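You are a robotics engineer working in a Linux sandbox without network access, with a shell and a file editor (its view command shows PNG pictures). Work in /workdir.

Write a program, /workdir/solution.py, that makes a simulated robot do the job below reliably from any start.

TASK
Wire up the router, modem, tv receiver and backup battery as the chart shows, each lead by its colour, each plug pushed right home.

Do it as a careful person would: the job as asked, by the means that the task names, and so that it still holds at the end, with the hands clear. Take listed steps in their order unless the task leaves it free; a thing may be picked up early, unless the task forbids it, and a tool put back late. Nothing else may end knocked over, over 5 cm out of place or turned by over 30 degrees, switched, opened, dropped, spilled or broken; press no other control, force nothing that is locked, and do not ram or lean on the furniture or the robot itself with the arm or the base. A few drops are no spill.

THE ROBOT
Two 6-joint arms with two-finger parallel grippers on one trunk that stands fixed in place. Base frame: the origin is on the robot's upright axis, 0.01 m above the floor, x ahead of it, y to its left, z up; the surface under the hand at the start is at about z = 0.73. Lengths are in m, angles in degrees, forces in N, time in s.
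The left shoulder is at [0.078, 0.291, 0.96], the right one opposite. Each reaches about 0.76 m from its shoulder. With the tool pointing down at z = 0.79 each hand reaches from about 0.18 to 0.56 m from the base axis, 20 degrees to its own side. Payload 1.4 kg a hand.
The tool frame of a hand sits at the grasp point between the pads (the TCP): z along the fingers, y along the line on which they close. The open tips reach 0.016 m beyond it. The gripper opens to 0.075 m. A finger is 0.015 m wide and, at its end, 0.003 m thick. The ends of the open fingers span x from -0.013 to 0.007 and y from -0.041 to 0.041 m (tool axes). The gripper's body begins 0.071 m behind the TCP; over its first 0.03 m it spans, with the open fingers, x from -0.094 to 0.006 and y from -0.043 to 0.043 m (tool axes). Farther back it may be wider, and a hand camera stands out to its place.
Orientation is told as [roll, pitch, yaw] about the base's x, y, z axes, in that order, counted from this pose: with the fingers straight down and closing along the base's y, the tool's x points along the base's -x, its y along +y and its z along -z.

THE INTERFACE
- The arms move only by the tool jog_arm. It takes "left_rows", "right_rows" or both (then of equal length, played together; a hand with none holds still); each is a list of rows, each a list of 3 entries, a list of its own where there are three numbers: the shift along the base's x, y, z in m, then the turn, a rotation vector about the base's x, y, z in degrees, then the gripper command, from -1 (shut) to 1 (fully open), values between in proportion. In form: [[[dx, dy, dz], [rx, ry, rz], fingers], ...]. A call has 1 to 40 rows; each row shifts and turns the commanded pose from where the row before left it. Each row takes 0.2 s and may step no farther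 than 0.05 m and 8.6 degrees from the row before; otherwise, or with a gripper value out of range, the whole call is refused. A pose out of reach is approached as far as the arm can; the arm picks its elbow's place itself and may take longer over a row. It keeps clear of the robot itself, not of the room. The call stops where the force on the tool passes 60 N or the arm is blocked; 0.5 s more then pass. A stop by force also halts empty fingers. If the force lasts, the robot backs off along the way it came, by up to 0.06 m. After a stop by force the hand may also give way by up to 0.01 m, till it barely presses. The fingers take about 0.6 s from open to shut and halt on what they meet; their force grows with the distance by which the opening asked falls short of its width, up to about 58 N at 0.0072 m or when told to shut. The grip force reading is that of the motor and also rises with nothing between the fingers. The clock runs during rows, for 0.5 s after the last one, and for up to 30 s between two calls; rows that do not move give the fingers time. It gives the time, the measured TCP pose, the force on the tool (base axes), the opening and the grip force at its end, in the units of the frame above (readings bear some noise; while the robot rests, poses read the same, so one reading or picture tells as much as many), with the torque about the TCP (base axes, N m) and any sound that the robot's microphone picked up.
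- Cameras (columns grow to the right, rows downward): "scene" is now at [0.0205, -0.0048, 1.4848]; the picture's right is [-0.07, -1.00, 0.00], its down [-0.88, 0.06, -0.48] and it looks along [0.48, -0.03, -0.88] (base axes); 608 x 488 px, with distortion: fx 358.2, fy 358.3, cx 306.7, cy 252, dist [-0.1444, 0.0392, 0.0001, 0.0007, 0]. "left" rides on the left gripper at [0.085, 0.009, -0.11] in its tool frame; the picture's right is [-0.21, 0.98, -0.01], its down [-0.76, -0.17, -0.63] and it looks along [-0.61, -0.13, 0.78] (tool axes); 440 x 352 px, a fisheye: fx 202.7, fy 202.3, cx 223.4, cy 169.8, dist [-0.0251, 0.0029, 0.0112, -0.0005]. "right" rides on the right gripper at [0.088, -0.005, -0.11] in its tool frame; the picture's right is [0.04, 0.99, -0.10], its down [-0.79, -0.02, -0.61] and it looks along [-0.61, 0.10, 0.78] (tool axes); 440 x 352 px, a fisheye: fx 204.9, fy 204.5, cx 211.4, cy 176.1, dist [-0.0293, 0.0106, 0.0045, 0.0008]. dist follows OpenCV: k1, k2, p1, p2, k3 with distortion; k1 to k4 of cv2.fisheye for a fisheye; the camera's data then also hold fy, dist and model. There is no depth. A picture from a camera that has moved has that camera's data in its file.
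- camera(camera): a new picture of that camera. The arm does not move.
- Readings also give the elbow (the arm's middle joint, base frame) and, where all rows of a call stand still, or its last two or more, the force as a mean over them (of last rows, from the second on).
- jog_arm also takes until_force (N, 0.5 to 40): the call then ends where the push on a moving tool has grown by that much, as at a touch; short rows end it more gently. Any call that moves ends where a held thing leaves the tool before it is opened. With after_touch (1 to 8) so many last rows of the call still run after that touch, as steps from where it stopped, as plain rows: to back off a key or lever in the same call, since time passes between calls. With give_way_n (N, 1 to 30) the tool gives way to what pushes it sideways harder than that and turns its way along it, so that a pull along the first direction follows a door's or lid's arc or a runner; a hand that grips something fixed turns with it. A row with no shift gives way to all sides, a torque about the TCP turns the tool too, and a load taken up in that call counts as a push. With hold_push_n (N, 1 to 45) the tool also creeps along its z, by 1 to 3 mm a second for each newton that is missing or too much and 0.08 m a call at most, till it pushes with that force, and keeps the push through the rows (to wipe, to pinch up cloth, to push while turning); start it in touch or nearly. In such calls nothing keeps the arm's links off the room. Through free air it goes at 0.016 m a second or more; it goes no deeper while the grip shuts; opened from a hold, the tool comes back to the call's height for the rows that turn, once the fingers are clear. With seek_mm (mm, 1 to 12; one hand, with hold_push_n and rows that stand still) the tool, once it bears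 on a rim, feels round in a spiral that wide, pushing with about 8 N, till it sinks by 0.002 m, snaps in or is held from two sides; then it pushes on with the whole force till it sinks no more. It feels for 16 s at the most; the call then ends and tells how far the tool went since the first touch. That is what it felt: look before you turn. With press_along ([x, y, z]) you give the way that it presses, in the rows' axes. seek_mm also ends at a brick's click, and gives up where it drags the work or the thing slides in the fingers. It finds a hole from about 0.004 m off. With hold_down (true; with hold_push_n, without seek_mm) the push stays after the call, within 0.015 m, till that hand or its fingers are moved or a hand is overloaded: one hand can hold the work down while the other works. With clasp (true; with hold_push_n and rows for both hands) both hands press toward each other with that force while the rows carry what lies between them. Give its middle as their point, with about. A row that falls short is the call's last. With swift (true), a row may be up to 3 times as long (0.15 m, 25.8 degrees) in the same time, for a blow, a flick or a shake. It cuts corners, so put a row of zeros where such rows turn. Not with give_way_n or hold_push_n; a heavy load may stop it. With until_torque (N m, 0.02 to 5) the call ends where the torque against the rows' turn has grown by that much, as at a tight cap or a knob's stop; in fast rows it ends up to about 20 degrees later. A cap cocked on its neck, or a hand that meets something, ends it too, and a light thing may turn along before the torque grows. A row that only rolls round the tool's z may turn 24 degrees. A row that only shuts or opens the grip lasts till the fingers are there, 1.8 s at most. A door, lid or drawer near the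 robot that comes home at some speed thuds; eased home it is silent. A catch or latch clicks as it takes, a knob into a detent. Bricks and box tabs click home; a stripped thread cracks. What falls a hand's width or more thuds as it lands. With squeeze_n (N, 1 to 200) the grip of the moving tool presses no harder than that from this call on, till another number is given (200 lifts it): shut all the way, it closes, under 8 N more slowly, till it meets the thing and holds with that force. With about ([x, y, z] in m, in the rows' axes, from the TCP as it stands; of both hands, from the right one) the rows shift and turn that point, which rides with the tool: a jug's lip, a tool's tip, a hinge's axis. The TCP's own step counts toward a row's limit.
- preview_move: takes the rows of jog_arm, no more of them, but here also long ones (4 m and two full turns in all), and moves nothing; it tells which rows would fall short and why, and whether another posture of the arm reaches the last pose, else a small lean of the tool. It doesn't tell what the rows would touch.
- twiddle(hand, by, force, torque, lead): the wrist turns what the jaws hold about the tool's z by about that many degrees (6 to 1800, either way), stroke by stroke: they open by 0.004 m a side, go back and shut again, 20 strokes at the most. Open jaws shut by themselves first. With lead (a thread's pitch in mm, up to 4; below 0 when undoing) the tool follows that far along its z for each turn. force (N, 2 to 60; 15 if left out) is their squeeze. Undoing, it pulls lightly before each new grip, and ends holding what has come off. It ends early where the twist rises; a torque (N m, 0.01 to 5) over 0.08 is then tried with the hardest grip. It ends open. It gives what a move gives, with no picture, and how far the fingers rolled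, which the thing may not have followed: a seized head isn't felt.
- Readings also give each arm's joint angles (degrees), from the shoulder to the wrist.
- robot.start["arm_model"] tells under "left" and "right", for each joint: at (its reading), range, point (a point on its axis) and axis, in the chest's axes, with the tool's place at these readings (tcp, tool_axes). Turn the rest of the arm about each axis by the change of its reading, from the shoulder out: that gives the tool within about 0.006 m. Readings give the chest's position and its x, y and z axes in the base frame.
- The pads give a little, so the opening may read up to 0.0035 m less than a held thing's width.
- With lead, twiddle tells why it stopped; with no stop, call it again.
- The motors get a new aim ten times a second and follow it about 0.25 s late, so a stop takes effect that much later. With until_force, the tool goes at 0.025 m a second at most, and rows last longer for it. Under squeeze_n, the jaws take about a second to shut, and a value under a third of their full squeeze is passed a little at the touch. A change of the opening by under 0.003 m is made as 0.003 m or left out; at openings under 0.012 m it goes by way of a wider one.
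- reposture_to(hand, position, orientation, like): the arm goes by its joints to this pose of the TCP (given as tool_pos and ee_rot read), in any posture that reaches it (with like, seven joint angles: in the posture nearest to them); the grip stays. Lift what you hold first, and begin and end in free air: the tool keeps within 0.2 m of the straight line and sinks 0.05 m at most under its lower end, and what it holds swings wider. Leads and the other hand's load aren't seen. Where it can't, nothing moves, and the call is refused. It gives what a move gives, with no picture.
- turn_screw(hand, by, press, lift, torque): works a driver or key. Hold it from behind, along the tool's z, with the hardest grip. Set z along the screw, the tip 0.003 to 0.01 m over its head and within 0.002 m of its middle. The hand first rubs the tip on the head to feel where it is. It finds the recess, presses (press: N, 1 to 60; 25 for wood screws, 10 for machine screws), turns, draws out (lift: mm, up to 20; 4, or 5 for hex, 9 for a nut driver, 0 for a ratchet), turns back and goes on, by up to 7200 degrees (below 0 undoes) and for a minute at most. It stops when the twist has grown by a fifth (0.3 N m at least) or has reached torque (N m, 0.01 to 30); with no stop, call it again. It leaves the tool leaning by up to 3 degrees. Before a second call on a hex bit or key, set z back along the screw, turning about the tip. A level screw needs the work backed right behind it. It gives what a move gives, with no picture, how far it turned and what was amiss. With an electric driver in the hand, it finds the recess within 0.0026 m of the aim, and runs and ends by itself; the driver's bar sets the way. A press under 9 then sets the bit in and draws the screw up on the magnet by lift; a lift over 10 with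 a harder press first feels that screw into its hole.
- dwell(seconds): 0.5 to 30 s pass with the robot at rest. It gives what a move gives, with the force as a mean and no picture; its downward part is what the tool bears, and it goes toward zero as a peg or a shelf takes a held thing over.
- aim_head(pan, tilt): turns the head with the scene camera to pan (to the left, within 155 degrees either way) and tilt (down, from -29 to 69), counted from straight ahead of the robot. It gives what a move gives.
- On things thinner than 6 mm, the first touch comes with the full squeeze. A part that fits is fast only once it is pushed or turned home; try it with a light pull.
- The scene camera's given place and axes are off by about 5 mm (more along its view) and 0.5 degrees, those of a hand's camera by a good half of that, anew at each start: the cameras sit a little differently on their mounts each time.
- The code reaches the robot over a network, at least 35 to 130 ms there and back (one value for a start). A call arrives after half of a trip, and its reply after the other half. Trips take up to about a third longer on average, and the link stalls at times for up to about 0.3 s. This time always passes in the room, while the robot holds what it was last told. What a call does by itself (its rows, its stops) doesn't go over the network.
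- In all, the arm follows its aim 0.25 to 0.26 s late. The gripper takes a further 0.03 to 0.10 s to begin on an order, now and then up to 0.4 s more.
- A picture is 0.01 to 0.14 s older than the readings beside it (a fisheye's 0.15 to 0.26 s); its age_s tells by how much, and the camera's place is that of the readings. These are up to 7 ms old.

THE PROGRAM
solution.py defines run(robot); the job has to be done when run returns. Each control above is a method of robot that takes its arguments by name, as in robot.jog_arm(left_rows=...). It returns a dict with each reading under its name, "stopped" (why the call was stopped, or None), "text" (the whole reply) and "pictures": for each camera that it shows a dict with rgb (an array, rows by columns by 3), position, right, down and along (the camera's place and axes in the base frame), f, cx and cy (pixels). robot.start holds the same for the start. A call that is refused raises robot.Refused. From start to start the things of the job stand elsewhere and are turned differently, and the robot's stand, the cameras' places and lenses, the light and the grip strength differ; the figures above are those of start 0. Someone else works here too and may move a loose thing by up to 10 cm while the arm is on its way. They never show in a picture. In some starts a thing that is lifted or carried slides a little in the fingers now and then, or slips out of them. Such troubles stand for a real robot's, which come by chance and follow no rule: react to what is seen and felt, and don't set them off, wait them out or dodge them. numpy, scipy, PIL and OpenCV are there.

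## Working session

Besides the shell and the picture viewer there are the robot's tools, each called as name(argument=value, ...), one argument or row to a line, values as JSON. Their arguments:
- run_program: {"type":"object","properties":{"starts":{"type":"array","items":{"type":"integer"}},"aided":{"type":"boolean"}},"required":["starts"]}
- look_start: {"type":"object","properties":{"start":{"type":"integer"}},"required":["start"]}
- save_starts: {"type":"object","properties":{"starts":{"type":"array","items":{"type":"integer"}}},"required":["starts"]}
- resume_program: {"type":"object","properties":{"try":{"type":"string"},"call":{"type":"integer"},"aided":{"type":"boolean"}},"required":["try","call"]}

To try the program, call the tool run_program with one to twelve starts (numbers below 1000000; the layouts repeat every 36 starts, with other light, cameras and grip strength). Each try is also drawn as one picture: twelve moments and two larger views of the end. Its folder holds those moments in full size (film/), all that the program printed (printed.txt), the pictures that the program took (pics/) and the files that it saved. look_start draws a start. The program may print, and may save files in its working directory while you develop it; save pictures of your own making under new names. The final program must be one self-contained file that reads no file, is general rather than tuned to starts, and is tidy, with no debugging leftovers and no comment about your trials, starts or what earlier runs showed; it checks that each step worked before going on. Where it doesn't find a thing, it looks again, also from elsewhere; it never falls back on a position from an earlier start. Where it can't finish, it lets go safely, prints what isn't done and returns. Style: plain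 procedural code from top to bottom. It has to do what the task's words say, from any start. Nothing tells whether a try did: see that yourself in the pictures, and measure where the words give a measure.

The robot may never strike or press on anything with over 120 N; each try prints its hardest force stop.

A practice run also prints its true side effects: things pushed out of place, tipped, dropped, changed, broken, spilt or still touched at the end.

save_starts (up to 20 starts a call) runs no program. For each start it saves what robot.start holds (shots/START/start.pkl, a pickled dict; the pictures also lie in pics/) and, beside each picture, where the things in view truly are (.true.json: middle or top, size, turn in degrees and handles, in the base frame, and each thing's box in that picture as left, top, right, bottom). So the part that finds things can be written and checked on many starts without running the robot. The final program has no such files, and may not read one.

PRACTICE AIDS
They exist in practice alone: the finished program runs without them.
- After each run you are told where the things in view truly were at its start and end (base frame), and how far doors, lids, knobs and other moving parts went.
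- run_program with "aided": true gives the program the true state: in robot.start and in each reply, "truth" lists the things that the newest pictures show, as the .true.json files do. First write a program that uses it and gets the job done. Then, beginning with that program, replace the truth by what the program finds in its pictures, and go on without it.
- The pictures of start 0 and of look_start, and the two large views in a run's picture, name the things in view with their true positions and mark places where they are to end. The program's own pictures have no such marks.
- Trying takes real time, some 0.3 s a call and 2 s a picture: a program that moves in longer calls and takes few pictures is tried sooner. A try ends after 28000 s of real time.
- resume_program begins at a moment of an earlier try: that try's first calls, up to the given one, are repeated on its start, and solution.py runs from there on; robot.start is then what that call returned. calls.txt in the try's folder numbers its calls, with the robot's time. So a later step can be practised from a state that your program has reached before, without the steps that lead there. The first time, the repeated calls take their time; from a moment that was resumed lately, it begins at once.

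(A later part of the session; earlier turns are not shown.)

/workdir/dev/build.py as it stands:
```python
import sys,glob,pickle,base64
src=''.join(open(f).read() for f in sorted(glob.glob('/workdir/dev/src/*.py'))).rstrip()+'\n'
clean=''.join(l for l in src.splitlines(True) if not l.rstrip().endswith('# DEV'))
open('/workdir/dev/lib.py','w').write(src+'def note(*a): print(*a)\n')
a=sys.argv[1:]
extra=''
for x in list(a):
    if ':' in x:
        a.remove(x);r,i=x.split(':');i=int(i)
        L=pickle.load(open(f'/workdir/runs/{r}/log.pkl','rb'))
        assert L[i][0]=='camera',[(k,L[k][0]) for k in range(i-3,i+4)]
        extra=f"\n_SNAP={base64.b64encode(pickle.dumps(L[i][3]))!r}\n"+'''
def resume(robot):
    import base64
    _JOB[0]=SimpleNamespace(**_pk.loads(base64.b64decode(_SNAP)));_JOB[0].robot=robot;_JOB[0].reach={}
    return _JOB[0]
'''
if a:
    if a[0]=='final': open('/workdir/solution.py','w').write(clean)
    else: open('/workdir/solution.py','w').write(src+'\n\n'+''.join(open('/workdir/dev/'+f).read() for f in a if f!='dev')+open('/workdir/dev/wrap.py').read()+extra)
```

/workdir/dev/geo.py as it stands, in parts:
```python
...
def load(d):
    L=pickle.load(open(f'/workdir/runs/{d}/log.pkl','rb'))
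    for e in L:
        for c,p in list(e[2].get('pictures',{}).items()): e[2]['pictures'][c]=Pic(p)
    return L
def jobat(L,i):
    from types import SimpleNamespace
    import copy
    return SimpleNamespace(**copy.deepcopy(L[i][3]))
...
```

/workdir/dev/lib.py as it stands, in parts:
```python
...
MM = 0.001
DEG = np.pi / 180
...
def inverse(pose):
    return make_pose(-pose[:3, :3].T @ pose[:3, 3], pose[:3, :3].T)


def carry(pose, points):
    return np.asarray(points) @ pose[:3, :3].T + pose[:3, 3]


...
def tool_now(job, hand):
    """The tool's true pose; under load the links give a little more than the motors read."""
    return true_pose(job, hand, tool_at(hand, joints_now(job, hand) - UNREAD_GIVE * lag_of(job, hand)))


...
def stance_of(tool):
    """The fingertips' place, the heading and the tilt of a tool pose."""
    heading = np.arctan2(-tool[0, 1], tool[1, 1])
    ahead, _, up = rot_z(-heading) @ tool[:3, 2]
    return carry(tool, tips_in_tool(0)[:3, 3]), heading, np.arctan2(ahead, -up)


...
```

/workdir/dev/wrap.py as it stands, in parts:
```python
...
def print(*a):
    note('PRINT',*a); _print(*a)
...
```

View /tmp/m.png

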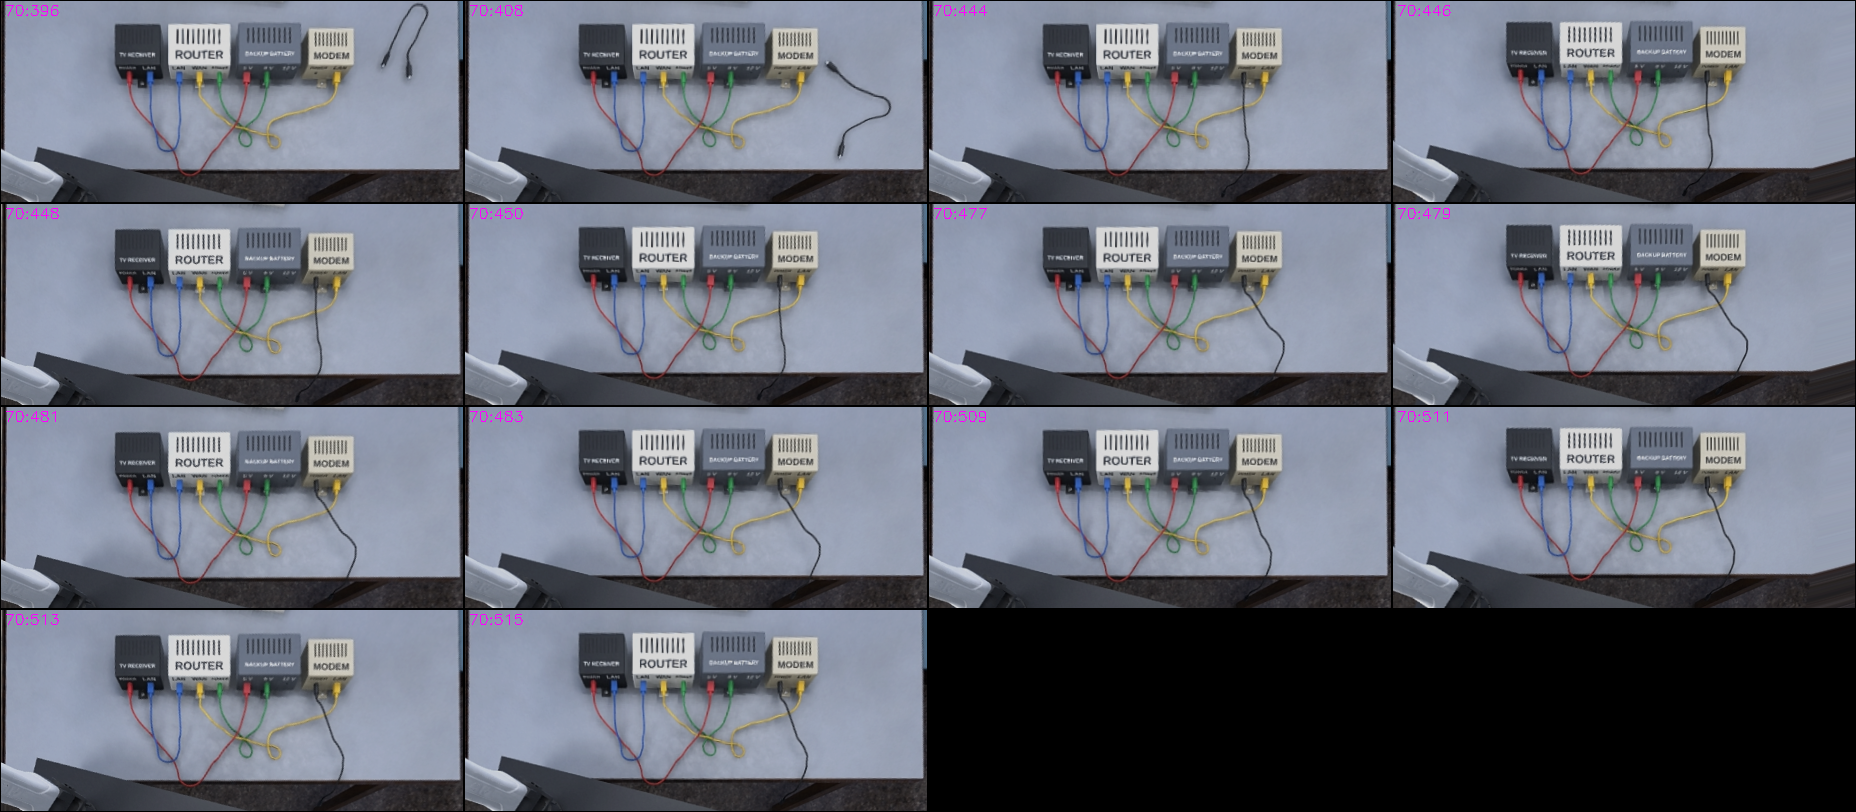

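```bash
cd /workdir/dev; cat src/50_handling.py
```

```text
# ---------------------------------------------------------------- taking plugs up and laying them down

# A plug is pushed in with the fingers leaning toward its nose, their tips on the rear of its body.
TILT, GRIP_BEHIND = 33 * DEG, 11 * MM
PLUG_SQUEEZE, LEAD_SQUEEZE = 200, 18

# Tilts, in degrees, for moving things about. Fingers that lean far would pinch a lead with their very corners.
PLUG_TILTS, LEAD_TILTS = (15, 33, 0, -18, 45, 55), (15, 24, 0, -18)

# Where, and turned which ways, a hand may lay something down in front of the boxes.
LAY_PLACES = corners(np.arange(-0.216, -0.07, 0.023), np.arange(-0.525, 0.53, 0.025), [0])
LAY_STEP = 10 * DEG
LAY_HEADINGS = np.arange(-18, 19) * LAY_STEP


def room_at(job, tool, sockets):
    """How far the hand keeps off the boxes, the chart, the trunk and the plugs in some sockets."""
    def gap(points, blocks):
        low, high = np.transpose(blocks, (1, 0, 2))[:, :, None]
        return np.linalg.norm(points - np.clip(points, low, high), axis=-1).min()

    points = carry(tool, HAND)
    return min(gap(points, box_blocks(job) + plug_blocks(sockets) + [job.chart]), gap(carry(job.row, points), [TRUNK]))


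def can_stand(job, hand, tool, sockets, spare=3 * DEG):
    """Whether the hand can come down to this pose and go up again."""
    return leeway(job, hand, tool) > spare and leeway(job, hand, raised(tool)) > spare / 3 and room_at(job, tool, sockets) > 5 * MM


def reach_of(job, hand, tilt):
    """For each place and heading to lay down at, whether the hand can stand there with this tilt."""
    if (hand, tilt) not in job.reach:
        job.reach[hand, tilt] = np.array([[near and can_stand(job, hand, tool_for(place, heading, tilt), job.sockets)
                                           for heading, near in zip(LAY_HEADINGS, abs(LAY_HEADINGS - bearing(job, hand, place)) < 135 * DEG)]
                                          for place in LAY_PLACES])
    return job.reach[hand, tilt]


def free_room(job, colour, paths):
    """A map of how far it is to the next thing on the table, but for these stretches of a lead."""
    scene = job.scene
    near = np.zeros(scene.bare.shape, np.uint8)
    cv2.polylines(near, [np.int32((path - scene.grid[0, 0])[:, 1::-1] / scene.cell) for path in paths], False, 1, round(0.044 / scene.cell))
    own = cv2.dilate(np.uint8(scene.maps[colour] > 0.25), np.ones((5, 5))) & near
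    return cv2.distanceTransform(((scene.clutter < 0.3) | own) & scene.bare, cv2.DIST_L2, 3) * scene.cell


def ready_for(job, socket, places, headings):
    """Whether plugs that lay at these places and headings could be taken up for a socket."""
    ready = np.any([reach_of(job, hand, TILT) for hand in socket.hands], axis=0)
    away, nearest = cKDTree(LAY_PLACES).query(places)
    return ready[nearest, np.int32(np.round((wrapped(headings) - LAY_HEADINGS[0]) / LAY_STEP))] & (away < 0.03)


def cheapest(job, grip, cost):
    """The cost, place and heading of the cheapest of the ways of laying down that the hand can reach."""
    cost = cost + 50 * ~reach_of(job, grip.hand, grip.tilt)
    i, j = np.unravel_index(cost.argmin(), cost.shape)
    return cost[i, j], LAY_PLACES[i], LAY_HEADINGS[j]


def plan_laying(job, end, grip):
    """The best way to lay down an end that is taken with this grip: free, within reach, and with little strain on its lead."""
    socket, headings = end.socket, LAY_HEADINGS - grip.turned
    plugs = LAY_PLACES[:, None] + direction(headings) * grip.back
    free = free_room(job, end.colour, [end.path[:30]])
    room = np.min([value_at(job.scene, free, plugs + direction(headings) * along) for along in (-0.025, 0, 0.02)], axis=0)
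    cost = 6 * np.clip(1 - room / 0.04, 0, 1) ** 2 + 2 * np.linalg.norm(plugs - socket.place, axis=-1) + 8 * abs(plugs[..., 0] + 0.11)
    cost += 1.5 * times_near(plugs, [end.place] + job.tried[end.colour], 0.03) + 20 * np.maximum(-0.17 - plugs[..., 0], 0)

    root = end.path[:round((grip.back + 0.13) / TRACE_STEP)][-1]
    drawn = plugs - root
    bend = np.arctan2(drawn[..., 1], drawn[..., 0]) - headings
    cost += 0.8 * abs(bend) + 0.2 * abs(headings) + 5 * abs(np.linalg.norm(drawn, axis=-1) - np.linalg.norm(end.place - root))
    for share, stray in product((0.1, 0.35, 0.6), (-15 * DEG, 15 * DEG)):
        cost += 0.7 * ~ready_for(job, socket, plugs, headings + share * bend + stray)
    cost += 0.25 * len(job.tried[end.colour]) * ~ready_for(job, socket, plugs, end.heading + 0.1 * (headings - end.heading))

    apart = plugs - end.other.place
    cost += 25 * np.clip(0.06 - socket.side * apart @ direction(end.other.heading + np.pi / 2), 0, 0.12)
    cost += 8 * end.other.seated * np.maximum(0.6 * socket.span - socket.side * apart[..., 1], 0)
    cost += 60 * np.maximum(np.linalg.norm(apart, axis=-1) - max(np.linalg.norm(end.place - end.other.place), socket.span + 0.13), 0)
    return cheapest(job, grip, cost)


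def grip_on(job, hand, spot, reverse, tilt, behind, back=0.0, final=False, askew=0.0):
    """A grip on a plug, or on its lead so far back from it, with the hand heading its way or the reverse, or short of that by askew."""
    twist = spot.heading - bearing(job, hand, spot.place)
    return SimpleNamespace(hand=hand, spot=spot, turned=wrapped(twist + reverse * np.pi) - twist, tilt=tilt, behind=behind,
                           back=back, final=final, askew=-np.sign(wrapped(twist)) * askew)


def grip_pose(grip, height):
    """The tool's pose for a grip, with the fingertips so high over what its spot lies on."""
    heading = grip.spot.heading + grip.turned
    return tool_for(grip.spot.place + rot_z(heading) @ [-grip.behind, 0, height - VIEW_HEIGHT], heading + grip.askew, grip.tilt)


def final_grip(job, end):
    """The grip to push a plug in with, if a hand can take it so and it lies free enough. Fingers that shut askew turn it their way."""
    tried = job.tried[end.colour]
    stretch = (-20, 16) if len(tried) < 3 else (-17, -2)
    if end.kind and crowding(end, *stretch) < 0.06 + 0.04 * len(tried) and times_near(end.place, tried, 8 * MM) < 2:
        for askew, hand in product((0, 12, 20, 28)[:len(tried) + 1], end.socket.hands):
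            grip = grip_on(job, hand, end, False, TILT, GRIP_BEHIND * job.size, final=True, askew=askew * DEG)
            if (abs(grip.turned) < 1 or len(tried) > 1) and can_stand(job, hand, grip_pose(grip, 0), filled(job)):
                return grip
    return None


def spots_along(job, end, places):
    """Spots on a lead at places along the path from its end, headed toward that end."""
    return [SimpleNamespace(colour=end.colour, kind="lead", view=job.scene, place=places[k], back=k * TRACE_STEP,
                            heading=end.ways[k - 1:k + 3].mean() - np.pi) for k in range(6, len(places) - 2, 2)]


def carrying_grips(job, end, wanted=0.0):
    """The best grip, for each hand and each way round, on an end or on its lead, about as far back from it as wanted."""
    spots = [(end, along, 0.0) for along in (0, 7, -7) if end.kind and not wanted]
    spots += [(spot, 0, spot.back) for spot in spots_along(job, end, end.path) if spot.back < max(0.16, wanted + 0.02)]
    options, tried = [], job.tried[end.colour]
    for spot, along, back in spots:
        cost = 10 * crowding(spot, along - 9, along + 9) + abs(along) / 10 + 25 * abs(back - wanted)
        cost += (back > 0) * (1 + 3 * (len(tried) % 3 == 2)) + 1.5 * times_near(spot.place, tried, 12 * MM)
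        if on_table(spot.place, 8 * MM):
            options += [(cost + abs(tilt - 15) / 40, spot, along, back, tilt) for tilt in (LEAD_TILTS if back else PLUG_TILTS)]
    grips = []
    for hand, reverse in product(SIDE, (False, True)):
        for cost, spot, along, back, tilt in sorted(options, key=lambda option: option[0]):
            grip = grip_on(job, hand, spot, reverse, tilt * DEG, (4 + (along if reverse else -along)) * MM, back)
            if can_stand(job, hand, grip_pose(grip, 0), filled(job)):
                grip.cost = cost
                grips.append(grip)
                break
    return grips


def choose_grip(job, end, before=None):
    """The grip to push a plug in with or, failing that, the best one to move it with."""
    def cost(grip):
        change = before is not None and (grip.hand != before.hand or abs(grip.turned - before.turned) > 1)
        return grip.cost + plan_laying(job, end, grip)[0] + change

    return final_grip(job, end) or min(carrying_grips(job, end), default=None, key=cost)


def set_kind(job, end, kind):
    """Notes what kind of plug an end has, and with that which socket is its own."""
    end.kind = kind
    if end.socket.kind != kind:
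        end.socket = next(socket for socket in job.sockets if (socket.colour, socket.kind) == (end.colour, kind))


def look_closer(job, grip):
    """Takes the open hand over the spot of a grip and finds that anew with its camera; tells whether it is there."""
    spot = grip.spot
    job.opening[grip.hand] = (PLUGS.get(spot.kind, [7])[0] + 11 + 28 * abs(grip.askew)) * MM
    if not travel(job, grip.hand, grip_pose(grip, 28 * MM)):
        return False
    view = hand_view(job, grip.hand, spot.place)
    seen = search_any_plug(job, view, spot.colour, spot.place, 14 * MM, spot.heading) if spot.kind in PLUGS else search_lead(view, spot)
    dev_view(job, seen)  # DEV
    if seen.score < 0.42:
        return False
    planned, spot.view, spot.place, spot.heading = spot.heading, view, seen.place, seen.heading
    spot.kind = seen.kind
    if spot.kind not in PLUGS and not can_stand(job, grip.hand, grip_pose(grip, 0), filled(job), 1 * DEG):
        spot.heading = planned
    return True


def approach(job, end):
    """Brings a hand over an end; gives the grip that suits what its camera shows, or None."""
    grip = choose_grip(job, end)
    for again in (False, True, True):
        note("  grip", grip and (grip.hand, f"FINAL {grip.askew / DEG:.0f}" if grip.final else (round(grip.turned), round(grip.tilt / DEG), grip.back, round(grip.cost, 1))))  # DEV
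        if grip is None:
            return None
        over, planned = grip_pose(grip, 0), grip.spot.heading
        if not look_closer(job, grip):
            job.tried[end.colour].append(grip.spot.place)
            return None
        if grip.spot is end:
            set_kind(job, end, end.kind)
        if again and abs(grip.spot.heading - planned) > 20 * DEG:
            grip.spot.heading = (grip.spot.heading + planned) / 2
        better = choose_grip(job, end, grip) if grip.spot is end and (grip.final or not again) else grip
        if better and better.hand == grip.hand and better.spot is grip.spot:
            if np.linalg.norm(step_between(over, grip_pose(better, 0))[3:]) < 25 * DEG:
                return better
        grip = better
    return None


def touch_down(job, grip):
    """Lowers the open fingers round a plug or lead till they rest on something; tells at what height."""
    slide = direction(grip.spot.heading + grip.turned) * 3 * MM * np.sin(grip.tilt)
    settle(job, grip.hand, shifted(grip_pose(grip, 14 * MM), -slide), 2 * MM)
    for depth in (-5 * MM, -11 * MM, -17 * MM):
        ease(job, grip.hand, shifted(grip_pose(grip, depth), -slide))
        floor = stance_of(tool_now(job, grip.hand))[0][2] + VIEW_HEIGHT - grip.spot.place[2]
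        if floor > depth + 3 * MM:
            break
    return floor


def held_width(job, hand):
    """The width of what the fingers hold, in mm at size 1."""
    return (job.state[hand + "_grip_width"] / MM + 0.9) / job.size


def let_go(job, hand):
    """Opens the fingers and lifts them off; leaning aside, they are first drawn out from under what they held."""
    set_fingers(job, hand, job.state[hand + "_grip_width"] + 0.016)
    tool = tool_now(job, hand)
    away = -0.02 * tool[:3, 2] * [1, 1, 0] * abs(tool[2, 1])
    move(job, hand, shifted(tool, away), raised(shifted(tool, away)))


def pinch(job, grip):
    """Shuts the fingers on a plug or lead, notes how it sits in them and lifts it; tells whether it came along."""
    hand = grip.hand
    set_fingers(job, hand, 0, 3, squeeze_n=PLUG_SQUEEZE if grip.spot.kind in PLUGS else LEAD_SQUEEZE)
    tool = tool_now(job, hand)
    tips, heading, tilt = stance_of(tool)
    grip.held = tips_in_tool(tilt) @ make_pose([(grip.spot.place - tips) @ direction(heading), 0, 0])
    note("    shut: width", round(held_width(job, hand), 1), "ahead", round((grip.spot.place - tips) @ direction(heading) / MM, 1), "z", round(tips[2] / MM, 1), dev_plug(job, hand))  # DEV
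    for lift in (25 * MM, 40 * MM):
        ease(job, hand, shifted(tool, [0, 0, lift]), stride=0.013)
        if tool_now(job, hand)[2, 3] > tool[2, 3] + 10 * MM:
            return job.state[hand + "_grip_width"] > 0.2 * MM and held_width(job, hand) < 21
    return False


def take(job, grip):
    """Sets the fingers down round a plug or lead and picks it up; tells whether it is held."""
    hand, spot = grip.hand, grip.spot
    place, sight = spot.place, spot.place - spot.view.eye
    for _ in range(3):
        floor = touch_down(job, grip)
        spot.place = place + sight * [1, 1, 0] / sight[2] * np.clip(floor, -6 * MM, 3 * MM)
        miss = abs(step_between(tool_now(job, hand), grip_pose(grip, floor))[:3] @ rot_z(spot.heading))
        note("    down: floor", round(floor / MM, 1), "miss", miss / MM, dev_plug(job, hand))  # DEV
        if miss[0] < (3 if grip.final else 6 if spot.kind in PLUGS else 14) * MM and miss[1] < 4 * MM:
            break
    if floor < 9 * MM and miss[1] < 7 * MM and pinch(job, grip):
        return True
    let_go(job, hand)
    return False


def round_the_front(job, hand, goal):
    """Places by which a lead is drawn round the front of the boxes, not over them."""
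    start, end = stance_of(tool_now(job, hand))[0], stance_of(goal)[0]
    stops = [[-0.09, start[1], TRAVEL_HEIGHT]] * bool(start[0] > -0.05) + [[-0.09, end[1], TRAVEL_HEIGHT]] * bool(end[0] > -0.07)
    return stops if abs(start[1] - end[1]) > 0.03 else []


def lay_down(job, grip, place, heading):
    """Lays what is held flat on the table, with the hand at this heading."""
    note("  lay at", place[:2] / MM, "from", round(grip.spot.heading / DEG), "to", round((heading - grip.turned) / DEG))  # DEV
    goal = make_pose(place, rot_z(heading)) @ inverse(grip.held)
    travel(job, grip.hand, *(shifted(goal, [0, 0, z * MM]) for z in (30, 20, 8, 2, -2)), by=round_the_front(job, grip.hand, goal))
    note("    laid", dev_plug(job, grip.hand))  # DEV
    let_go(job, grip.hand)
```

```bash
cd /workdir/dev; cat src/30_arm.py
```

```text
# ---------------------------------------------------------------- the arms

# Joint angles count from the posture with the upper arm upright, the forearm ahead and the tool down.
FINGERS_DOWN = np.diag([-1.0, 1, -1])
LINKS = np.array([[20, 0, 0], [0, 0, 264], [245, 0, 60], [0, 0, -74], [0, 0, 0], [-44, 0, -166.3]]) * MM
JOINT_TURNS = (rot_z, rot_y, rot_y, rot_y, rot_x, rot_z)
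JOINT_RANGE = np.array([[-148, 148], [-88, 118], [-64, 85], [-155, -2], [-88, 88], [-118, 118]]) * DEG
STIFFNESS = np.array([80, 80, 80, 10, 10, 10])
FRICTION = np.array([0.35, 0.6, 0.65, 0.6, 0.65, 0.35]) * DEG
UNREAD_GIVE = 0.047
TRAVEL_HEIGHT = 0.085

# The fingers are wedges. Their outline in the tool's frame, in mm: by z, the thickness and the front edge's x.
FINGER_BACK, FINGER_END = 6, 16
FINGER_Z = [-63, -47.3, -32, -16.2, -0.6, 12.8, 16]
FINGER_THICKNESS = [29.1, 22.9, 16.4, 9.9, 6, 3.9, 3.4]
FINGER_FRONT = [-79, -55.5, -42.7, -33, -22.6, -10.2, -5]

# What the readings may be off by: the row's place and yaw, then for each arm its joints' zeros and their sag.
ERROR_SIZES = np.r_[[8 * MM] * 3, 0.7 * DEG, np.tile(np.array([1, 1.5, 1.5, 2.5, 2.5, 3, 1, 1, 1]) * DEG, 2)]
ERRORS_OF = {"left": slice(4, 13), "right": slice(13, 22)}


def shoulder_of(hand):
    return np.array([0.06, 0.3 * SIDE[hand], 0.96])


def tool_at(hand, joints):
    """The tool's pose in the base frame at these joint angles."""
    place, axes = shoulder_of(hand), np.eye(3)
    for turn, angle, link in zip(JOINT_TURNS, joints, LINKS):
        axes = axes @ turn(angle)
        place = place + axes @ link
    return make_pose(place, axes @ FINGERS_DOWN)


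def joints_for(hand, tool):
    """The joint angles for a tool pose in the base frame; out of reach, the elbow is straight."""
    axes = tool[:3, :3] @ FINGERS_DOWN
    wrist = tool[:3, 3] - axes @ LINKS[5] - shoulder_of(hand)
    swing = np.arctan2(wrist[1], wrist[0])
    m = rot_z(-swing) @ axes
    pitch, lean, roll = np.arctan2(m[0, 2], m[2, 2]), -np.arcsin(m[1, 2]), np.arctan2(m[1, 0], m[1, 1])
    out, _, up = rot_z(-swing) @ wrist - LINKS[0] - rot_y(pitch) @ LINKS[3]
    upper, fore = LINKS[1, 2], np.linalg.norm(LINKS[2])
    bend = np.arccos(np.clip((out ** 2 + up ** 2 - upper ** 2 - fore ** 2) / (2 * upper * fore), -1, 1))
    lift = np.arctan2(out, up) - np.arctan2(fore * np.sin(bend), upper + fore * np.cos(bend))
    elbow = bend - np.arctan2(LINKS[2, 0], LINKS[2, 2])
    return np.array([swing, lift, elbow, pitch - lift - elbow, lean, roll])


def joint_errors(errors, hand, joints):
    """How far the joints truly are from their readings: zeros, and sag by the weight that each bears."""
    zeros, sag = np.split(errors[ERRORS_OF[hand]], [6])
    upper, fore, tool = np.cumsum(joints[1:4])
    loads = np.array([0.6 * np.sin(upper) + 0.4 * np.cos(fore), np.cos(fore) - 0.3 * np.sin(tool), -np.sin(tool)])
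    return zeros + np.r_[0, sag * loads, 0, 0]


def row_pose(job, errors):
    return nudged(job.row, np.r_[errors[:3], 0, 0, errors[3]])


def true_pose(job, hand, reading, errors=None):
    """Where in the row's frame the tool truly is when it reads like this."""
    errors = job.errors if errors is None else errors
    joints = joints_for(hand, reading)
    return inverse(row_pose(job, errors)) @ tool_at(hand, joints + joint_errors(errors, hand, joints))


def joints_to_read(job, hand, tool):
    """The joint readings at which the tool truly has this pose in the row's frame."""
    joints = joints_for(hand, row_pose(job, job.errors) @ tool)
    return joints - joint_errors(job.errors, hand, joints)


def leeway(job, hand, tool):
    """How far the joint nearest to its end is from it, with the tool at this pose."""
    joints = joints_to_read(job, hand, tool)
    return np.minimum(joints - JOINT_RANGE[:, 0], JOINT_RANGE[:, 1] - joints).min()


def learn(job, misfit, noise):
    """Improves the known errors by one measurement; misfit(errors) is nought where they explain it."""
    errors = job.errors
    for _ in range(2):
        miss = misfit(errors)
        slopes = np.transpose([(misfit(errors + step) - miss) / 1e-5 for step in 1e-5 * np.eye(len(errors))])
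        gain = job.doubt @ slopes.T @ np.linalg.inv(slopes @ job.doubt @ slopes.T + noise)
        errors = job.errors - gain @ (miss + slopes @ (job.errors - errors))
    job.errors, job.doubt = errors, job.doubt - gain @ slopes @ job.doubt


def read_pose(job, hand):
    axes = Rotation.from_euler("xyz", job.state[hand + "_ee_rot"], degrees=True).as_matrix()
    return make_pose(job.state[hand + "_tool_pos"], axes @ FINGERS_DOWN)


def tool_now(job, hand):
    """The tool's true pose; under load the links give a little more than the motors read."""
    return true_pose(job, hand, tool_at(hand, joints_now(job, hand) - UNREAD_GIVE * lag_of(job, hand)))


def joints_now(job, hand):
    return joints_for(hand, read_pose(job, hand))


def lag_of(job, hand):
    """How far each joint trails its aim."""
    return joints_for(hand, job.aim[hand]) - joints_now(job, hand)


def tips_in_tool(tilt):
    """The fingertips' frame: between their lowest corners, level when the fingers lean ahead by the tilt."""
    return make_pose(np.array([FINGER_BACK, 0, FINGER_END]) * MM, FINGERS_DOWN @ rot_y(tilt))


def tool_for(place, yaw, tilt):
    """The tool pose with the fingertips at a place, leaning by the tilt toward the heading yaw."""
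    return make_pose(place, rot_z(yaw)) @ inverse(tips_in_tool(tilt))


def finger_corners(opening, side, margin=0.0):
    """Points in the tool's frame whose hull holds one finger, grown by a margin in mm."""
    return np.vstack([corners((front, FINGER_BACK), side * (opening / 2 / MM + np.array([-margin, thick + margin])), [z + margin])
                      for z, thick, front in zip(FINGER_Z, FINGER_THICKNESS, FINGER_FRONT)]) * MM


# Points on the fingers, the gripper's body and its camera, in the tool's frame; and the block round the trunk that they may not enter.
FINGERS = np.vstack([finger_corners(0.027, side) for side in (1, -1)])
HAND = np.vstack([FINGERS, (FINGERS[4:] + FINGERS[:-4]) / 2, corners((-94, -60, -27, 6), (-45, -15, 15, 45), (-71, -130)) * MM,
                  corners((65, 108), (-22, 22), (-98, -135)) * MM])
TRUNK = np.array([[-0.3, -0.45, 0], [0.164, 0.45, 1.02]])


# ---------------------------------------------------------------- moving

def fell_short(reply):
    return any("out of reach" in key for key in reply)


def take_in(job, reply):
    job.state = reply
    job.sounds += str(reply.get("heard", ""))
    if job.state.get("heard"): note("    heard", job.state["heard"])  # DEV


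def send(job, hand, steps, **options):
    """Plays steps (shift and rotation vector, base axes) on one hand; tells whether all were made."""
    fingers = float(np.clip(job.opening[hand] / 0.0375 - 1, -1, 1))
    for first in range(0, len(steps), 40):
        part = steps[first:first + 40]
        rows = [[step[:3].tolist(), (step[3:] / DEG).tolist(), fingers] for step in part]
        take_in(job, job.robot.jog_arm(**{hand + "_rows": rows}, **options))
        if job.state["stopped"] or fell_short(job.state):
            note("    STOPPED", hand, job.state["stopped"], {k: v for k, v in job.state.items() if "reach" in k})  # DEV
            job.aim[hand] = read_pose(job, hand)
            return False
        for step in part:
            job.aim[hand] = nudged(job.aim[hand], step)
    return True


def steps_through(aims, stride):
    steps = []
    for start, goal in zip(aims, aims[1:]):
        step = step_between(start, goal)
        count = max(1, int(np.ceil(max(np.linalg.norm(step[:3]) / stride, np.linalg.norm(step[3:]) / (8 * DEG)))))
        steps += [step / count] * count
    return steps


def aim_at(job, hand, *postures, stride=0.035, rest=0):
    """Takes the arm's aim through these joint angles, each kept within its range."""
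    aims = [tool_at(hand, np.clip(joints, *(JOINT_RANGE + [1 * DEG, -1 * DEG]).T)) for joints in postures]
    return send(job, hand, steps_through([job.aim[hand]] + aims, stride) + [np.zeros(6)] * rest)


def move(job, hand, *poses, stride=0.035):
    """Takes the tool through true poses in the row's frame."""
    return aim_at(job, hand, *(joints_to_read(job, hand, pose) for pose in poses), stride=stride)


def ease(job, hand, goal, lead=0.0, stride=0.005):
    """Takes the tool to a near pose, leading each joint by what its friction holds it back; tells the joints' ways."""
    joints = joints_to_read(job, hand, goal)
    ways = np.tanh((joints - joints_now(job, hand)) / (0.35 * FRICTION))
    aim_at(job, hand, joints + job.bias[hand] + ways * job.friction[hand] + lead, stride=stride)
    return ways


def settle(job, hand, goal, within, tries=2):
    """Eases the tool through free air till it is near enough to a pose, and learns how its joints lag."""
    for _ in range(tries):
        miss = step_between(tool_now(job, hand), goal)
        if np.linalg.norm(miss[:3]) < within and np.linalg.norm(miss[3:]) < 1.2 * DEG:
            return
        ways = ease(job, hand, goal)
        if (abs(lag_of(job, hand)) > 3 * DEG).any():
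            return
        unforeseen = np.clip(lag_of(job, hand) - job.bias[hand] - ways * job.friction[hand], -FRICTION, FRICTION) * abs(ways)
        job.bias[hand] = np.clip(job.bias[hand] + 0.3 * unforeseen, -3 * FRICTION, 3 * FRICTION)
        job.friction[hand] = np.clip(job.friction[hand] + 0.12 * unforeseen * ways, 0.3 * FRICTION, 2.5 * FRICTION)


def lead_for(job, hand, joints, force, point):
    """How far the aim must lead each soft joint for a point of the tool to press with a force, and not tip."""
    tool, force = tool_at(hand, joints), job.row[:3, :3] @ force
    slopes = [(carry(tool_at(hand, joints + step), point) - carry(tool, point)) / 1e-5 for step in 1e-5 * np.eye(6)]
    return slopes @ force / STIFFNESS


def stance_of(tool):
    """The fingertips' place, the heading and the tilt of a tool pose."""
    heading = np.arctan2(-tool[0, 1], tool[1, 1])
    ahead, _, up = rot_z(-heading) @ tool[:3, 2]
    return carry(tool, tips_in_tool(0)[:3, 3]), heading, np.arctan2(ahead, -up)


def bearing(job, hand, place):
    """The heading from an arm's shoulder to a place."""
    x, y, _ = place - carry(inverse(job.row), shoulder_of(hand))
    return np.arctan2(y, x)


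def stance_from(job, hand, tool):
    """A tool pose as five numbers: the fingertips' place, the heading counted from their bearing, and the tilt."""
    place, heading, tilt = stance_of(tool)
    return np.r_[place, wrapped(heading - bearing(job, hand, place)), tilt]


def clear_of_trunk(job, tool):
    """The pose, taken as far ahead as is needed to keep the hand off the trunk."""
    points = abs(carry(job.row @ tool, HAND))
    beside = np.maximum(points - TRUNK[1], 0)[:, 1:].max(1)
    return shifted(tool, job.row[0, :3] * max(0, (TRUNK[1, 0] + 5 * MM - points[:, 0] - 4 * beside).max()))


def poses_through(job, hand, stances):
    """Poses from the first stance through the others, wide round the shoulder. High up, the hand leans outward."""
    shoulder, stances, poses = carry(inverse(job.row), shoulder_of(hand)), np.array(stances), []
    nearest = min(0.33, *np.linalg.norm((stances[:, :3] - shoulder)[:, :2], axis=1))
    for start, end in zip(stances, stances[1:]):
        count = int(max(np.linalg.norm((end - start)[:3]) / 0.04, abs(end - start)[3] / (22 * DEG))) + 2
        for *place, twist, tilt in np.linspace(start, end, count)[1:]:
            out = (place - shoulder) * [1, 1, 0]
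            place = place + unit(out) * max(0, nearest - np.linalg.norm(out))
            axes = rot_z(bearing(job, hand, place)) @ rot_y(min(0, 3 * (0.2 - place[2]))) @ rot_z(twist)
            poses.append(clear_of_trunk(job, make_pose(place, axes) @ inverse(tips_in_tool(tilt))))
    return poses


def path_between(job, hand, origin, goal, by):
    """Poses that take the fingertips by way of some places to a goal, turning the way that the wrist can."""
    start, end = stance_from(job, hand, origin), stance_from(job, hand, goal)
    stops = np.array([start[:3], *by, end[:3]])
    lengths = np.r_[0, np.cumsum(np.linalg.norm(np.diff(stops, axis=0), axis=1) + 1e-6)]
    return poses_through(job, hand, np.c_[stops, start[3:] + np.outer(lengths / lengths[-1], (end - start)[3:])])[:-1] + [goal]


def raised(tool, height=TRAVEL_HEIGHT):
    """The pose, lifted as far as is needed to have the fingertips at this height."""
    return shifted(tool, [0, 0, max(0, height - stance_of(tool)[0][2])])


def travel(job, hand, *goals, by=()):
    """Lifts the hand clear of the boxes, takes it over and lowers it through the goals; tells whether it got there."""
    park(job, "left" if hand == "right" else "right")
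    start = tool_now(job, hand)
    step = step_between(start, goals[0])
    near = np.linalg.norm(step[:2]) < 0.015 and np.linalg.norm(step[3:]) < 12 * DEG
    over = [] if near else [raised(start), *path_between(job, hand, raised(start), raised(goals[0]), by)]
    move(job, hand, *over, *goals)
    return np.linalg.norm(step_between(tool_now(job, hand), goals[-1])[:3]) < 0.03


def set_fingers(job, hand, opening, rows=1, **options):
    job.opening[hand] = opening
    send(job, hand, [np.zeros(6)] * rows, **options)


def look(job, camera):
    """A picture, taken once the arms have come to rest."""
    time.sleep(0.35)
    return job.robot.camera(camera=camera)["pictures"][camera]


# ---------------------------------------------------------------- placing the hands by their cameras

def clear_of_hand(job, hand, picture, margin=2.0):
    """Which pixels of a hand's picture show neither the hand nor the dark outside the lens."""
    mask = np.zeros(picture["rgb"].shape[:2], np.uint8)
    cv2.circle(mask, (round(picture["cx"]), round(picture["cy"])), 212, 1, -1)
    for side in (1, -1):
        outline = project(picture, job.mount[hand], finger_corners(job.state[hand + "_grip_width"], side, margin))
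        for first in range(0, len(outline) - 4, 4):
            paint_hull(mask, outline[first:first + 8], 0)
    body = corners((-94, 8), np.linspace(-1, 1, 7) * (35 + 500 * job.state[hand + "_grip_width"]), (-58, -200)) * MM
    paint_hull(mask, project(picture, job.mount[hand], body), 0)
    return mask > 0


def finger_edges(opening):
    """Points on the fingers' outline as their camera sees it, with points just along and just outside it."""
    def outline(z, out):
        half = opening / 2 / MM
        outer = np.c_[z * 0 + FINGER_BACK - 1.5, half + np.interp(z, FINGER_Z, FINGER_THICKNESS) + out, z]
        inner = np.c_[np.interp(z, FINGER_Z, FINGER_FRONT), z * 0 + half + 1.1 - out, z][5:]
        end = [[FINGER_BACK - 1.7, half + 2.25 + z[-1] - 13, FINGER_END + out]] * 4
        one = np.vstack([outer, inner, end]) * MM
        return np.vstack([one, one * [1, -1, 1]])
    z = np.linspace(-46, 13, 20)
    return outline(z, 0), outline(z + 0.1, 0), outline(z, 0.1)


def find_mount(picture, grey, told, opening):
    """Where a hand's camera truly sits on the tool, by the outline of the dark fingers."""
    points, along, outside = finger_edges(opening)
    pixels = project(picture, told, points)
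    normals = unit(project(picture, told, along) - pixels)[:, ::-1] * [1, -1]
    normals *= np.sign(((project(picture, told, outside) - pixels) * normals).sum(1))[:, None]

    def rise(at):
        return sample(grey, at + normals) - sample(grey, at - normals)

    shifts = corners(range(-18, 19), range(-18, 19), [0])[:, None, :2]
    pixels = pixels + shifts[np.clip(rise(pixels + shifts), -10, 25).sum(1).argmax()]
    slack, step = np.repeat([3 * MM, 0.4 * DEG], 3), np.zeros(6)
    for reach in (5, 3, 2):
        tried = pixels + np.arange(-reach, reach + 0.01, 0.125)[:, None, None] * normals
        rises = rise(tried)
        weights = np.maximum(rises - 0.7 * rises.max(0), 1e-9)[..., None]
        edges, clear = (tried * weights).sum(0) / weights.sum(0), rises.max(0) > 12

        def misfit(x):
            across = ((project(picture, nudged(told, x * slack), points) - edges) * normals).sum(1)
            return np.r_[across * clear / 0.3, x]

        step = least_squares(misfit, step, loss="soft_l1", f_scale=1.5).x
        pixels = project(picture, nudged(told, step * slack), points)
    return nudged(told, step * slack)


def place_hand(job, hand, picture, reading=None, reaches=(7, 3, 2)):
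    """The tool's true pose by the boxes in its camera's picture, or None; the arm's errors are learnt from it."""
    reading = read_pose(job, hand) if reading is None else reading
    guess = true_pose(job, hand, reading) @ job.mount[hand]
    fit = place_camera(picture, guess, job.size, reaches, clear_of_hand(job, hand, picture),
                       slack=reaches[0] * MM, size_slack=job.size_doubt)
    if fit is None:
        return None
    if fit.marks >= 8:
        share = job.size_doubt ** 2 / (job.size_doubt ** 2 + 0.001 ** 2)
        job.size += share * (fit.size - job.size)
        job.size_doubt = np.sqrt(job.size_doubt ** 2 + share * (fit.spread[6, 6] - job.size_doubt ** 2))
    noise = 4 * fit.spread[:6, :6] + np.diag(np.repeat([1.5 * MM, 0.4 * DEG], 3) ** 2)
    learn(job, lambda errors: step_between(fit.camera, true_pose(job, hand, reading, errors) @ job.mount[hand]), noise)
    return fit.camera @ inverse(job.mount[hand])


def calibrate(job, hand):
    """Shows a hand's camera the boxes from several sides, to learn its mount and the arm's errors."""
    side, shots = SIDE[hand], []
    job.opening[hand] = 0.06
    for x, y, z, yaw, tilt in ((-0.14, 0.26, 0.13, -45, 5), (-0.09, 0.2, 0.1, 0, 30), (-0.03, 0.16, 0.13, -10, 55),
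                               (-0.06, 0.04, 0.1, -20, 35), (-0.1, 0.08, 0.11, 45, 25), (-0.1, 0.16, 0.16, 10, 0)):
        pose = tool_for([x, y * side, z], yaw * side * DEG, tilt * DEG)
        if leeway(job, hand, pose) > 3 * DEG:
            move(job, hand, pose)
            shots.append((look(job, hand), read_pose(job, hand)))
    brightest = np.sort([grey_of(picture) for picture, _ in shots], axis=0)[-3:].mean(0)
    job.mount[hand] = find_mount(shots[0][0], brightest, job.mount[hand], job.state[hand + "_grip_width"])
    return sum(place_hand(job, hand, *shot, reaches=(30, 8, 3, 2)) is not None for shot in shots)


def park(job, hand):
    """Takes a hand up and out to its side, out of the head camera's view, and sets its aim anew there."""
    goal = np.array([68 * SIDE[hand], 2, 20, -42, 0, 0]) * DEG
    if abs(joints_now(job, hand) - goal).max() < 4 * DEG:
        return
    for stride in (0.048, 0.03, 0.02):
        start = joints_for(hand, shifted(job.aim[hand], [0, 0, max(0, 0.85 - job.aim[hand][2, 3])]))
        if aim_at(job, hand, *np.linspace(start, goal, 7), stride=stride):
            break
    aim = tool_at(hand, goal)
    angles = Rotation.from_matrix(aim[:3, :3] @ FINGERS_DOWN).as_euler("xyz", degrees=True)
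    with suppress(job.robot.Refused):
        take_in(job, job.robot.reposture_to(hand=hand, position=aim[:3, 3].tolist(), orientation=angles.tolist(),
                                            like=job.state[hand + "_joint angles"]))
        job.aim[hand] = aim


def begin(robot):
    """What the program knows, as it stands at the start."""
    job = SimpleNamespace(robot=robot, state=robot.start, opening={hand: 0.06 for hand in SIDE},
                          errors=np.zeros(len(ERROR_SIZES)), doubt=np.diag(ERROR_SIZES ** 2), size_doubt=0.006, sounds="", reach={})
    job.aim = {hand: read_pose(job, hand) for hand in SIDE}
    job.bias, job.friction = dict.fromkeys(SIDE, np.zeros(6)), dict.fromkeys(SIDE, 0.8 * FRICTION)
    job.mount = {hand: inverse(job.aim[hand]) @ told_camera(robot.start["pictures"][hand]) for hand in SIDE}
    return job
```

```bash
cd /workdir/dev; export OMP_NUM_THREADS=1; cat geo.py | head -60; cat tl.py; cat wrap.py | head -90
```

```text
import numpy as np, cv2, pickle, json
from scipy.spatial.transform import Rotation as Rot
np.set_printoptions(precision=4,suppress=True,linewidth=200)
class Pic(dict):
    def __missing__(s,k):
        if k!='rgb': raise KeyError(k)
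        return cv2.imdecode(s['png'],1)
def load(d):
    L=pickle.load(open(f'/workdir/runs/{d}/log.pkl','rb'))
    for e in L:
        for c,p in list(e[2].get('pictures',{}).items()): e[2]['pictures'][c]=Pic(p)
    return L
def jobat(L,i):
    from types import SimpleNamespace
    import copy
    return SimpleNamespace(**copy.deepcopy(L[i][3]))
def pics(L,cam): return [(i,e[2]['pictures'][cam]) for i,e in enumerate(L) if cam in e[2].get('pictures',{})]
def campose(p): return np.array([p['right'],p['down'],p['along']]).T,np.array(p['position'])
def lens(p,X):
    x,y,z=X[...,0],X[...,1],X[...,2];k=p['dist']
    if p['model']=='fisheye':
        r=np.hypot(x,y)+1e-12;t=np.arctan2(r,z);t2=t*t
        s=t*(1+t2*(k[0]+t2*(k[1]+t2*(k[2]+t2*k[3]))))/r
        u,v=x*s,y*s
    else:
        x=x/z;y=y/z;r2=x*x+y*y;s=1+r2*(k[0]+r2*(k[1]+r2*k[4]))
        u=x*s+2*k[2]*x*y+k[3]*(r2+2*x*x);v=y*s+k[2]*(r2+2*y*y)+2*k[3]*x*y
    return np.stack([p['f']*u+p['cx'],p['fy']*v+p['cy']],-1)
def proj(p,P,pose=None):
    R,t=pose or campose(p); return lens(p,(np.asarray(P)-t)@R)
def ortho(p,o,du,dv,w,h,pose=None):
    P=np.array(o)+np.arange(w)[None,:,None]*np.array(du)+np.arange(h)[:,None,None]*np.array(dv)
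    uv=proj(p,P,pose).astype(np.float32)
    return cv2.remap(p['rgb'],uv[...,0],uv[...,1],cv2.INTER_CUBIC)
def save(f,im): cv2.imwrite(f,im[...,::-1] if im.ndim==3 else im)
import glob,re,numpy as np
np.set_printoptions(precision=1,suppress=True,linewidth=200)
A=[]
for d in sorted(glob.glob('/workdir/runs/0[234]*/out.txt')):
    r=d.split('/')[-2]
    if r[:3] not in('025','030','037','042'): continue
    c=None
    for l in open(d):
        if not l.startswith('['): continue
        i=l[1:].split()[0];t=l.split(']',1)[1];v=[[float(x) for x in g.split()] for g in re.findall(r'\[([-0-9. e+]+)\]',t)];w=t.split()
        if w[0]=='NEXT': c=dict(r=r[:3]+'_'+r[-2:]+':'+i,head=np.array(v[0]),L=[],n=0,hs=float(t.split(' L ')[0].split()[-1]))
        if c is None: continue
        if w[0]=='see':
            c['hand']=np.array(v[0]);c['h']=np.radians(float(t.split(']')[1].split()[0]));c['k']=w[1];c['sc']=float(t.split('score')[1].split()[0])
        if w[0]=='down:': c['fl']=float(w[2])
        if w[0]=='sight' and 't' not in c:
            try: c['t']=float(w[-1])
            except: c['t']=0
        if w[0]=='light': c['L'].append(v[0])
        if w[0]=='rest' and 'R' not in c: c['R']=v[0]
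        if w[0] in('IN','lay') and c['L']:
            c['ok']=w[1]=='True';c['d']=(c['hand']-c['head'])@[np.cos(c['h']),np.sin(c['h'])];A.append(c);c=None
N={'round':9.5,'network':14,'flat':10}
ok=[c for c in A if c['ok'] and 'R' in c]
x=sorted((round(c['R'][0]-c['L'][-1][0]-N[c['k']],1),c['r'],c['t'],c['L'][-1][0]) for c in ok);print(len(A),len(ok),x[:7],np.median([a[0] for a in x]))
for lo,hi in((0,82),(82,86),(86,89),(89,93),(93,200)):
    B=[c for c in A if lo<=c['t']<hi]
    M=np.array([[c['d'],c['d']-1.5*np.clip(c['fl'],-6,3),c['fl'],c['L'][0][0],c['L'][0][2],c['sc']*100,c['hs']*100] for c in B])
    print(lo,hi,len(B),'ok',sum(c['ok'] for c in B),'first',sum(c['ok'] and len(c['L'])==1 for c in B),M.mean(0),M.std(0))
for c in A:
    if c['L'][0][0]>=9.5 or c['t']<86 or len(c['L'])>1 or not c['ok']: print(c['r'],c['k'][:3],c['t'],'d',round(c['d']-1.5*np.clip(c['fl'],-6,3)),np.round(c['L'][0]),len(c['L']),c['ok'],np.round(c.get('R',0)))


import pickle as _pk, sys as _sys, traceback as _tb, copy as _cp
np.set_printoptions(precision=2,suppress=True,linewidth=200)
_JOB=[None]
class _Log:
    def __init__(s,robot):
        s.r=robot; s.log=[('start',{},dict(robot.start),None,'')]; s.start=robot.start; s.Refused=robot.Refused
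    def __getattr__(s,n):
        f=getattr(s.r,n)
        def g(**k):
            r=f(**k); j=_JOB[0]; snap=None
            if j is not None:
                snap=_cp.deepcopy({a:b for a,b in vars(j).items() if a not in('robot','scene','reach')}) if n=='camera' else {'aim':dict(j.aim)}
            e=dict(r)
            if n=='camera': e['pictures']={c:{a:b for a,b in p.items() if a!='rgb'}|{'png':cv2.imencode('.png',p['rgb'])[1]} for c,p in r['pictures'].items()}
            s.log.append((n,k,e,snap,'/'.join(x.name for x in _tb.extract_stack()[-7:-1])))
            return r
        return g
_run=run; _begin=begin; _print=print; _OUT=[None]
def begin(robot):
    _JOB[0]=_begin(robot); return _JOB[0]
def note(*a):
    j=_JOB[0]; _print(f"[{len(j.robot.log)-1} {j.state['clock']}]" if j else '',*a,file=_OUT[0],flush=True)
def print(*a):
    note('PRINT',*a); _print(*a)
def run(robot):
    R=_Log(robot); _OUT[0]=open('out.txt','w')
    try: _run(R)
    except Exception: note(_tb.format_exc()); raise
    finally:
        _pk.dump(R.log,open('log.pkl','wb')); _OUT[0].close()
U6=np.repeat([MM,DEG],3)
def dev_plug(job,h):
    s=job.state
    P=[t for t in s.get('truth',[]) if 'plug' in t['name']]
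    t=min(P,key=lambda t:np.linalg.norm(np.subtract(t['centre'],s[h+'_tool_pos'])),default=None)
    q=joints_now(job,h)
    F=np.linalg.lstsq(np.transpose([lead_for(job,h,q,f,tips_in_tool(0)[:3,3])/FRICTION for f in np.eye(3)]),lag_of(job,h)/FRICTION,rcond=None)[0]
    return f"F{F.round(1)} w{s[h+'_grip_width']/MM:.1f}"+(f" T{t['centre']} {t['yaw']} {t.get('tilt')}" if t else '')
def dev_view(job,p):
    v=p.view;im=np.uint8(np.clip(v.rgb*140,0,255))
    a=(p.place-v.grid[0,0])[1::-1]/v.cell;b=a+np.array([np.sin(p.heading),np.cos(p.heading)])*30
    cv2.line(im,tuple(np.int32(a*16)),tuple(np.int32(b*16)),(255,0,255),1,cv2.LINE_AA,4)
    job.robot.log[-1][2]['view']=cv2.imencode('.jpg',im[::-1,::-1,::-1])[1]
    note('    see',p.kind,(p.place[:2]/MM).round(1),round(wrapped(p.heading)/DEG),'score',round(getattr(p,'score',0),2),'crowd',round(float(crowding(p,-22,24)),2))
```

```bash
cd /workdir/dev; export OMP_NUM_THREADS=1; cat > tr.py <<'E'
# trajectory of tips and true plugs of a colour, row frame
from lib import *
from geo import *
import sys
r,a,b,hand,col=sys.argv[1:6];L=load(r)
job=None
for i in range(len(L)):
    if L[i][3] and 'row' in L[i][3]: job=jobat(L,i)
    if int(a)<=i<=int(b):
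        job.state=L[i][2]
        if L[i+1][3]: job.aim=L[i+1][3]['aim']
        p,h,t=stance_of(tool_now(job,hand))
        P=[(carry(inverse(job.row),np.array(x['centre']))/MM).round().astype(int).tolist() for x in L[i][2].get('truth',[]) if 'plug' in x['name'] and col in x['name']]
        print(i,L[i][4].split('/')[-3:],(p/MM).round().astype(int).tolist(),round(h/DEG),round(t/DEG),'w',round(job.state[hand+'_grip_width']/MM,1),P)
E
python3 build.py; python3 tr.py 048_start70 436 512 right black | sed "s/'//g" | cut -c1-130
```

```text
436 [ease, aim_at, send] [-28, -212, 18] 0 38 w 11.0 [[-274, -202, -152], [-24, -200, 22]]
437 [ease, aim_at, send] [-25, -212, 20] 0 33 w 11.0 [[-275, -202, -147], [-20, -200, 23]]
438 [press, aim_at, send] [-23, -211, 21] 0 34 w 11.0 [[-276, -202, -147], [-20, -200, 23]]
439 [press, aim_at, send] [-22, -211, 21] 0 34 w 11.0 [[-276, -202, -147], [-20, -200, 23]]
440 [leave_socket, set_fingers, send] [-16, -211, 24] 0 35 w 30.0 [[-276, -202, -147], [-20, -200, 23]]
441 [move, aim_at, send] [-29, -210, 85] 0 38 w 30.0 [[-276, -202, -147], [-20, -200, 23]]
442 [park, aim_at, send] [-435, -551, 183] -83 19 w 30.0 [[-276, -202, -147], [-20, -200, 23]]
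443 [wire_up, head_view, park] [-446, -548, 182] -83 17 w 30.0 [[-276, -202, -147], [-20, -200, 23]]Traceback (most recent call last):
  File "/workdir/dev/tr.py", line 12, in <module>
    p,h,t=stance_of(tool_now(job,hand))
                    ~~~~~~~~^^^^^^^^^^
  File "/workdir/dev/lib.py", line 416, in tool_now
    return true_pose(job, hand, tool_at(hand, joints_now(job, hand) - UNREAD_GIVE * lag_of(job, hand)))
                                              ~~~~~~~~~~^^^^^^^^^^^
  File "/workdir/dev/lib.py", line 420, in joints_now
    return joints_for(hand, read_pose(job, hand))
                            ~~~~~~~~~^^^^^^^^^^^
  File "/workdir/dev/lib.py", line 410, in read_pose
    axes = Rotation.from_euler("xyz", job.state[hand + "_ee_rot"], degrees=True).as_matrix()
                                      ~~~~~~~~~^^^^^^^^^^^^^^^^^^
KeyError: 'right_ee_rot'
```

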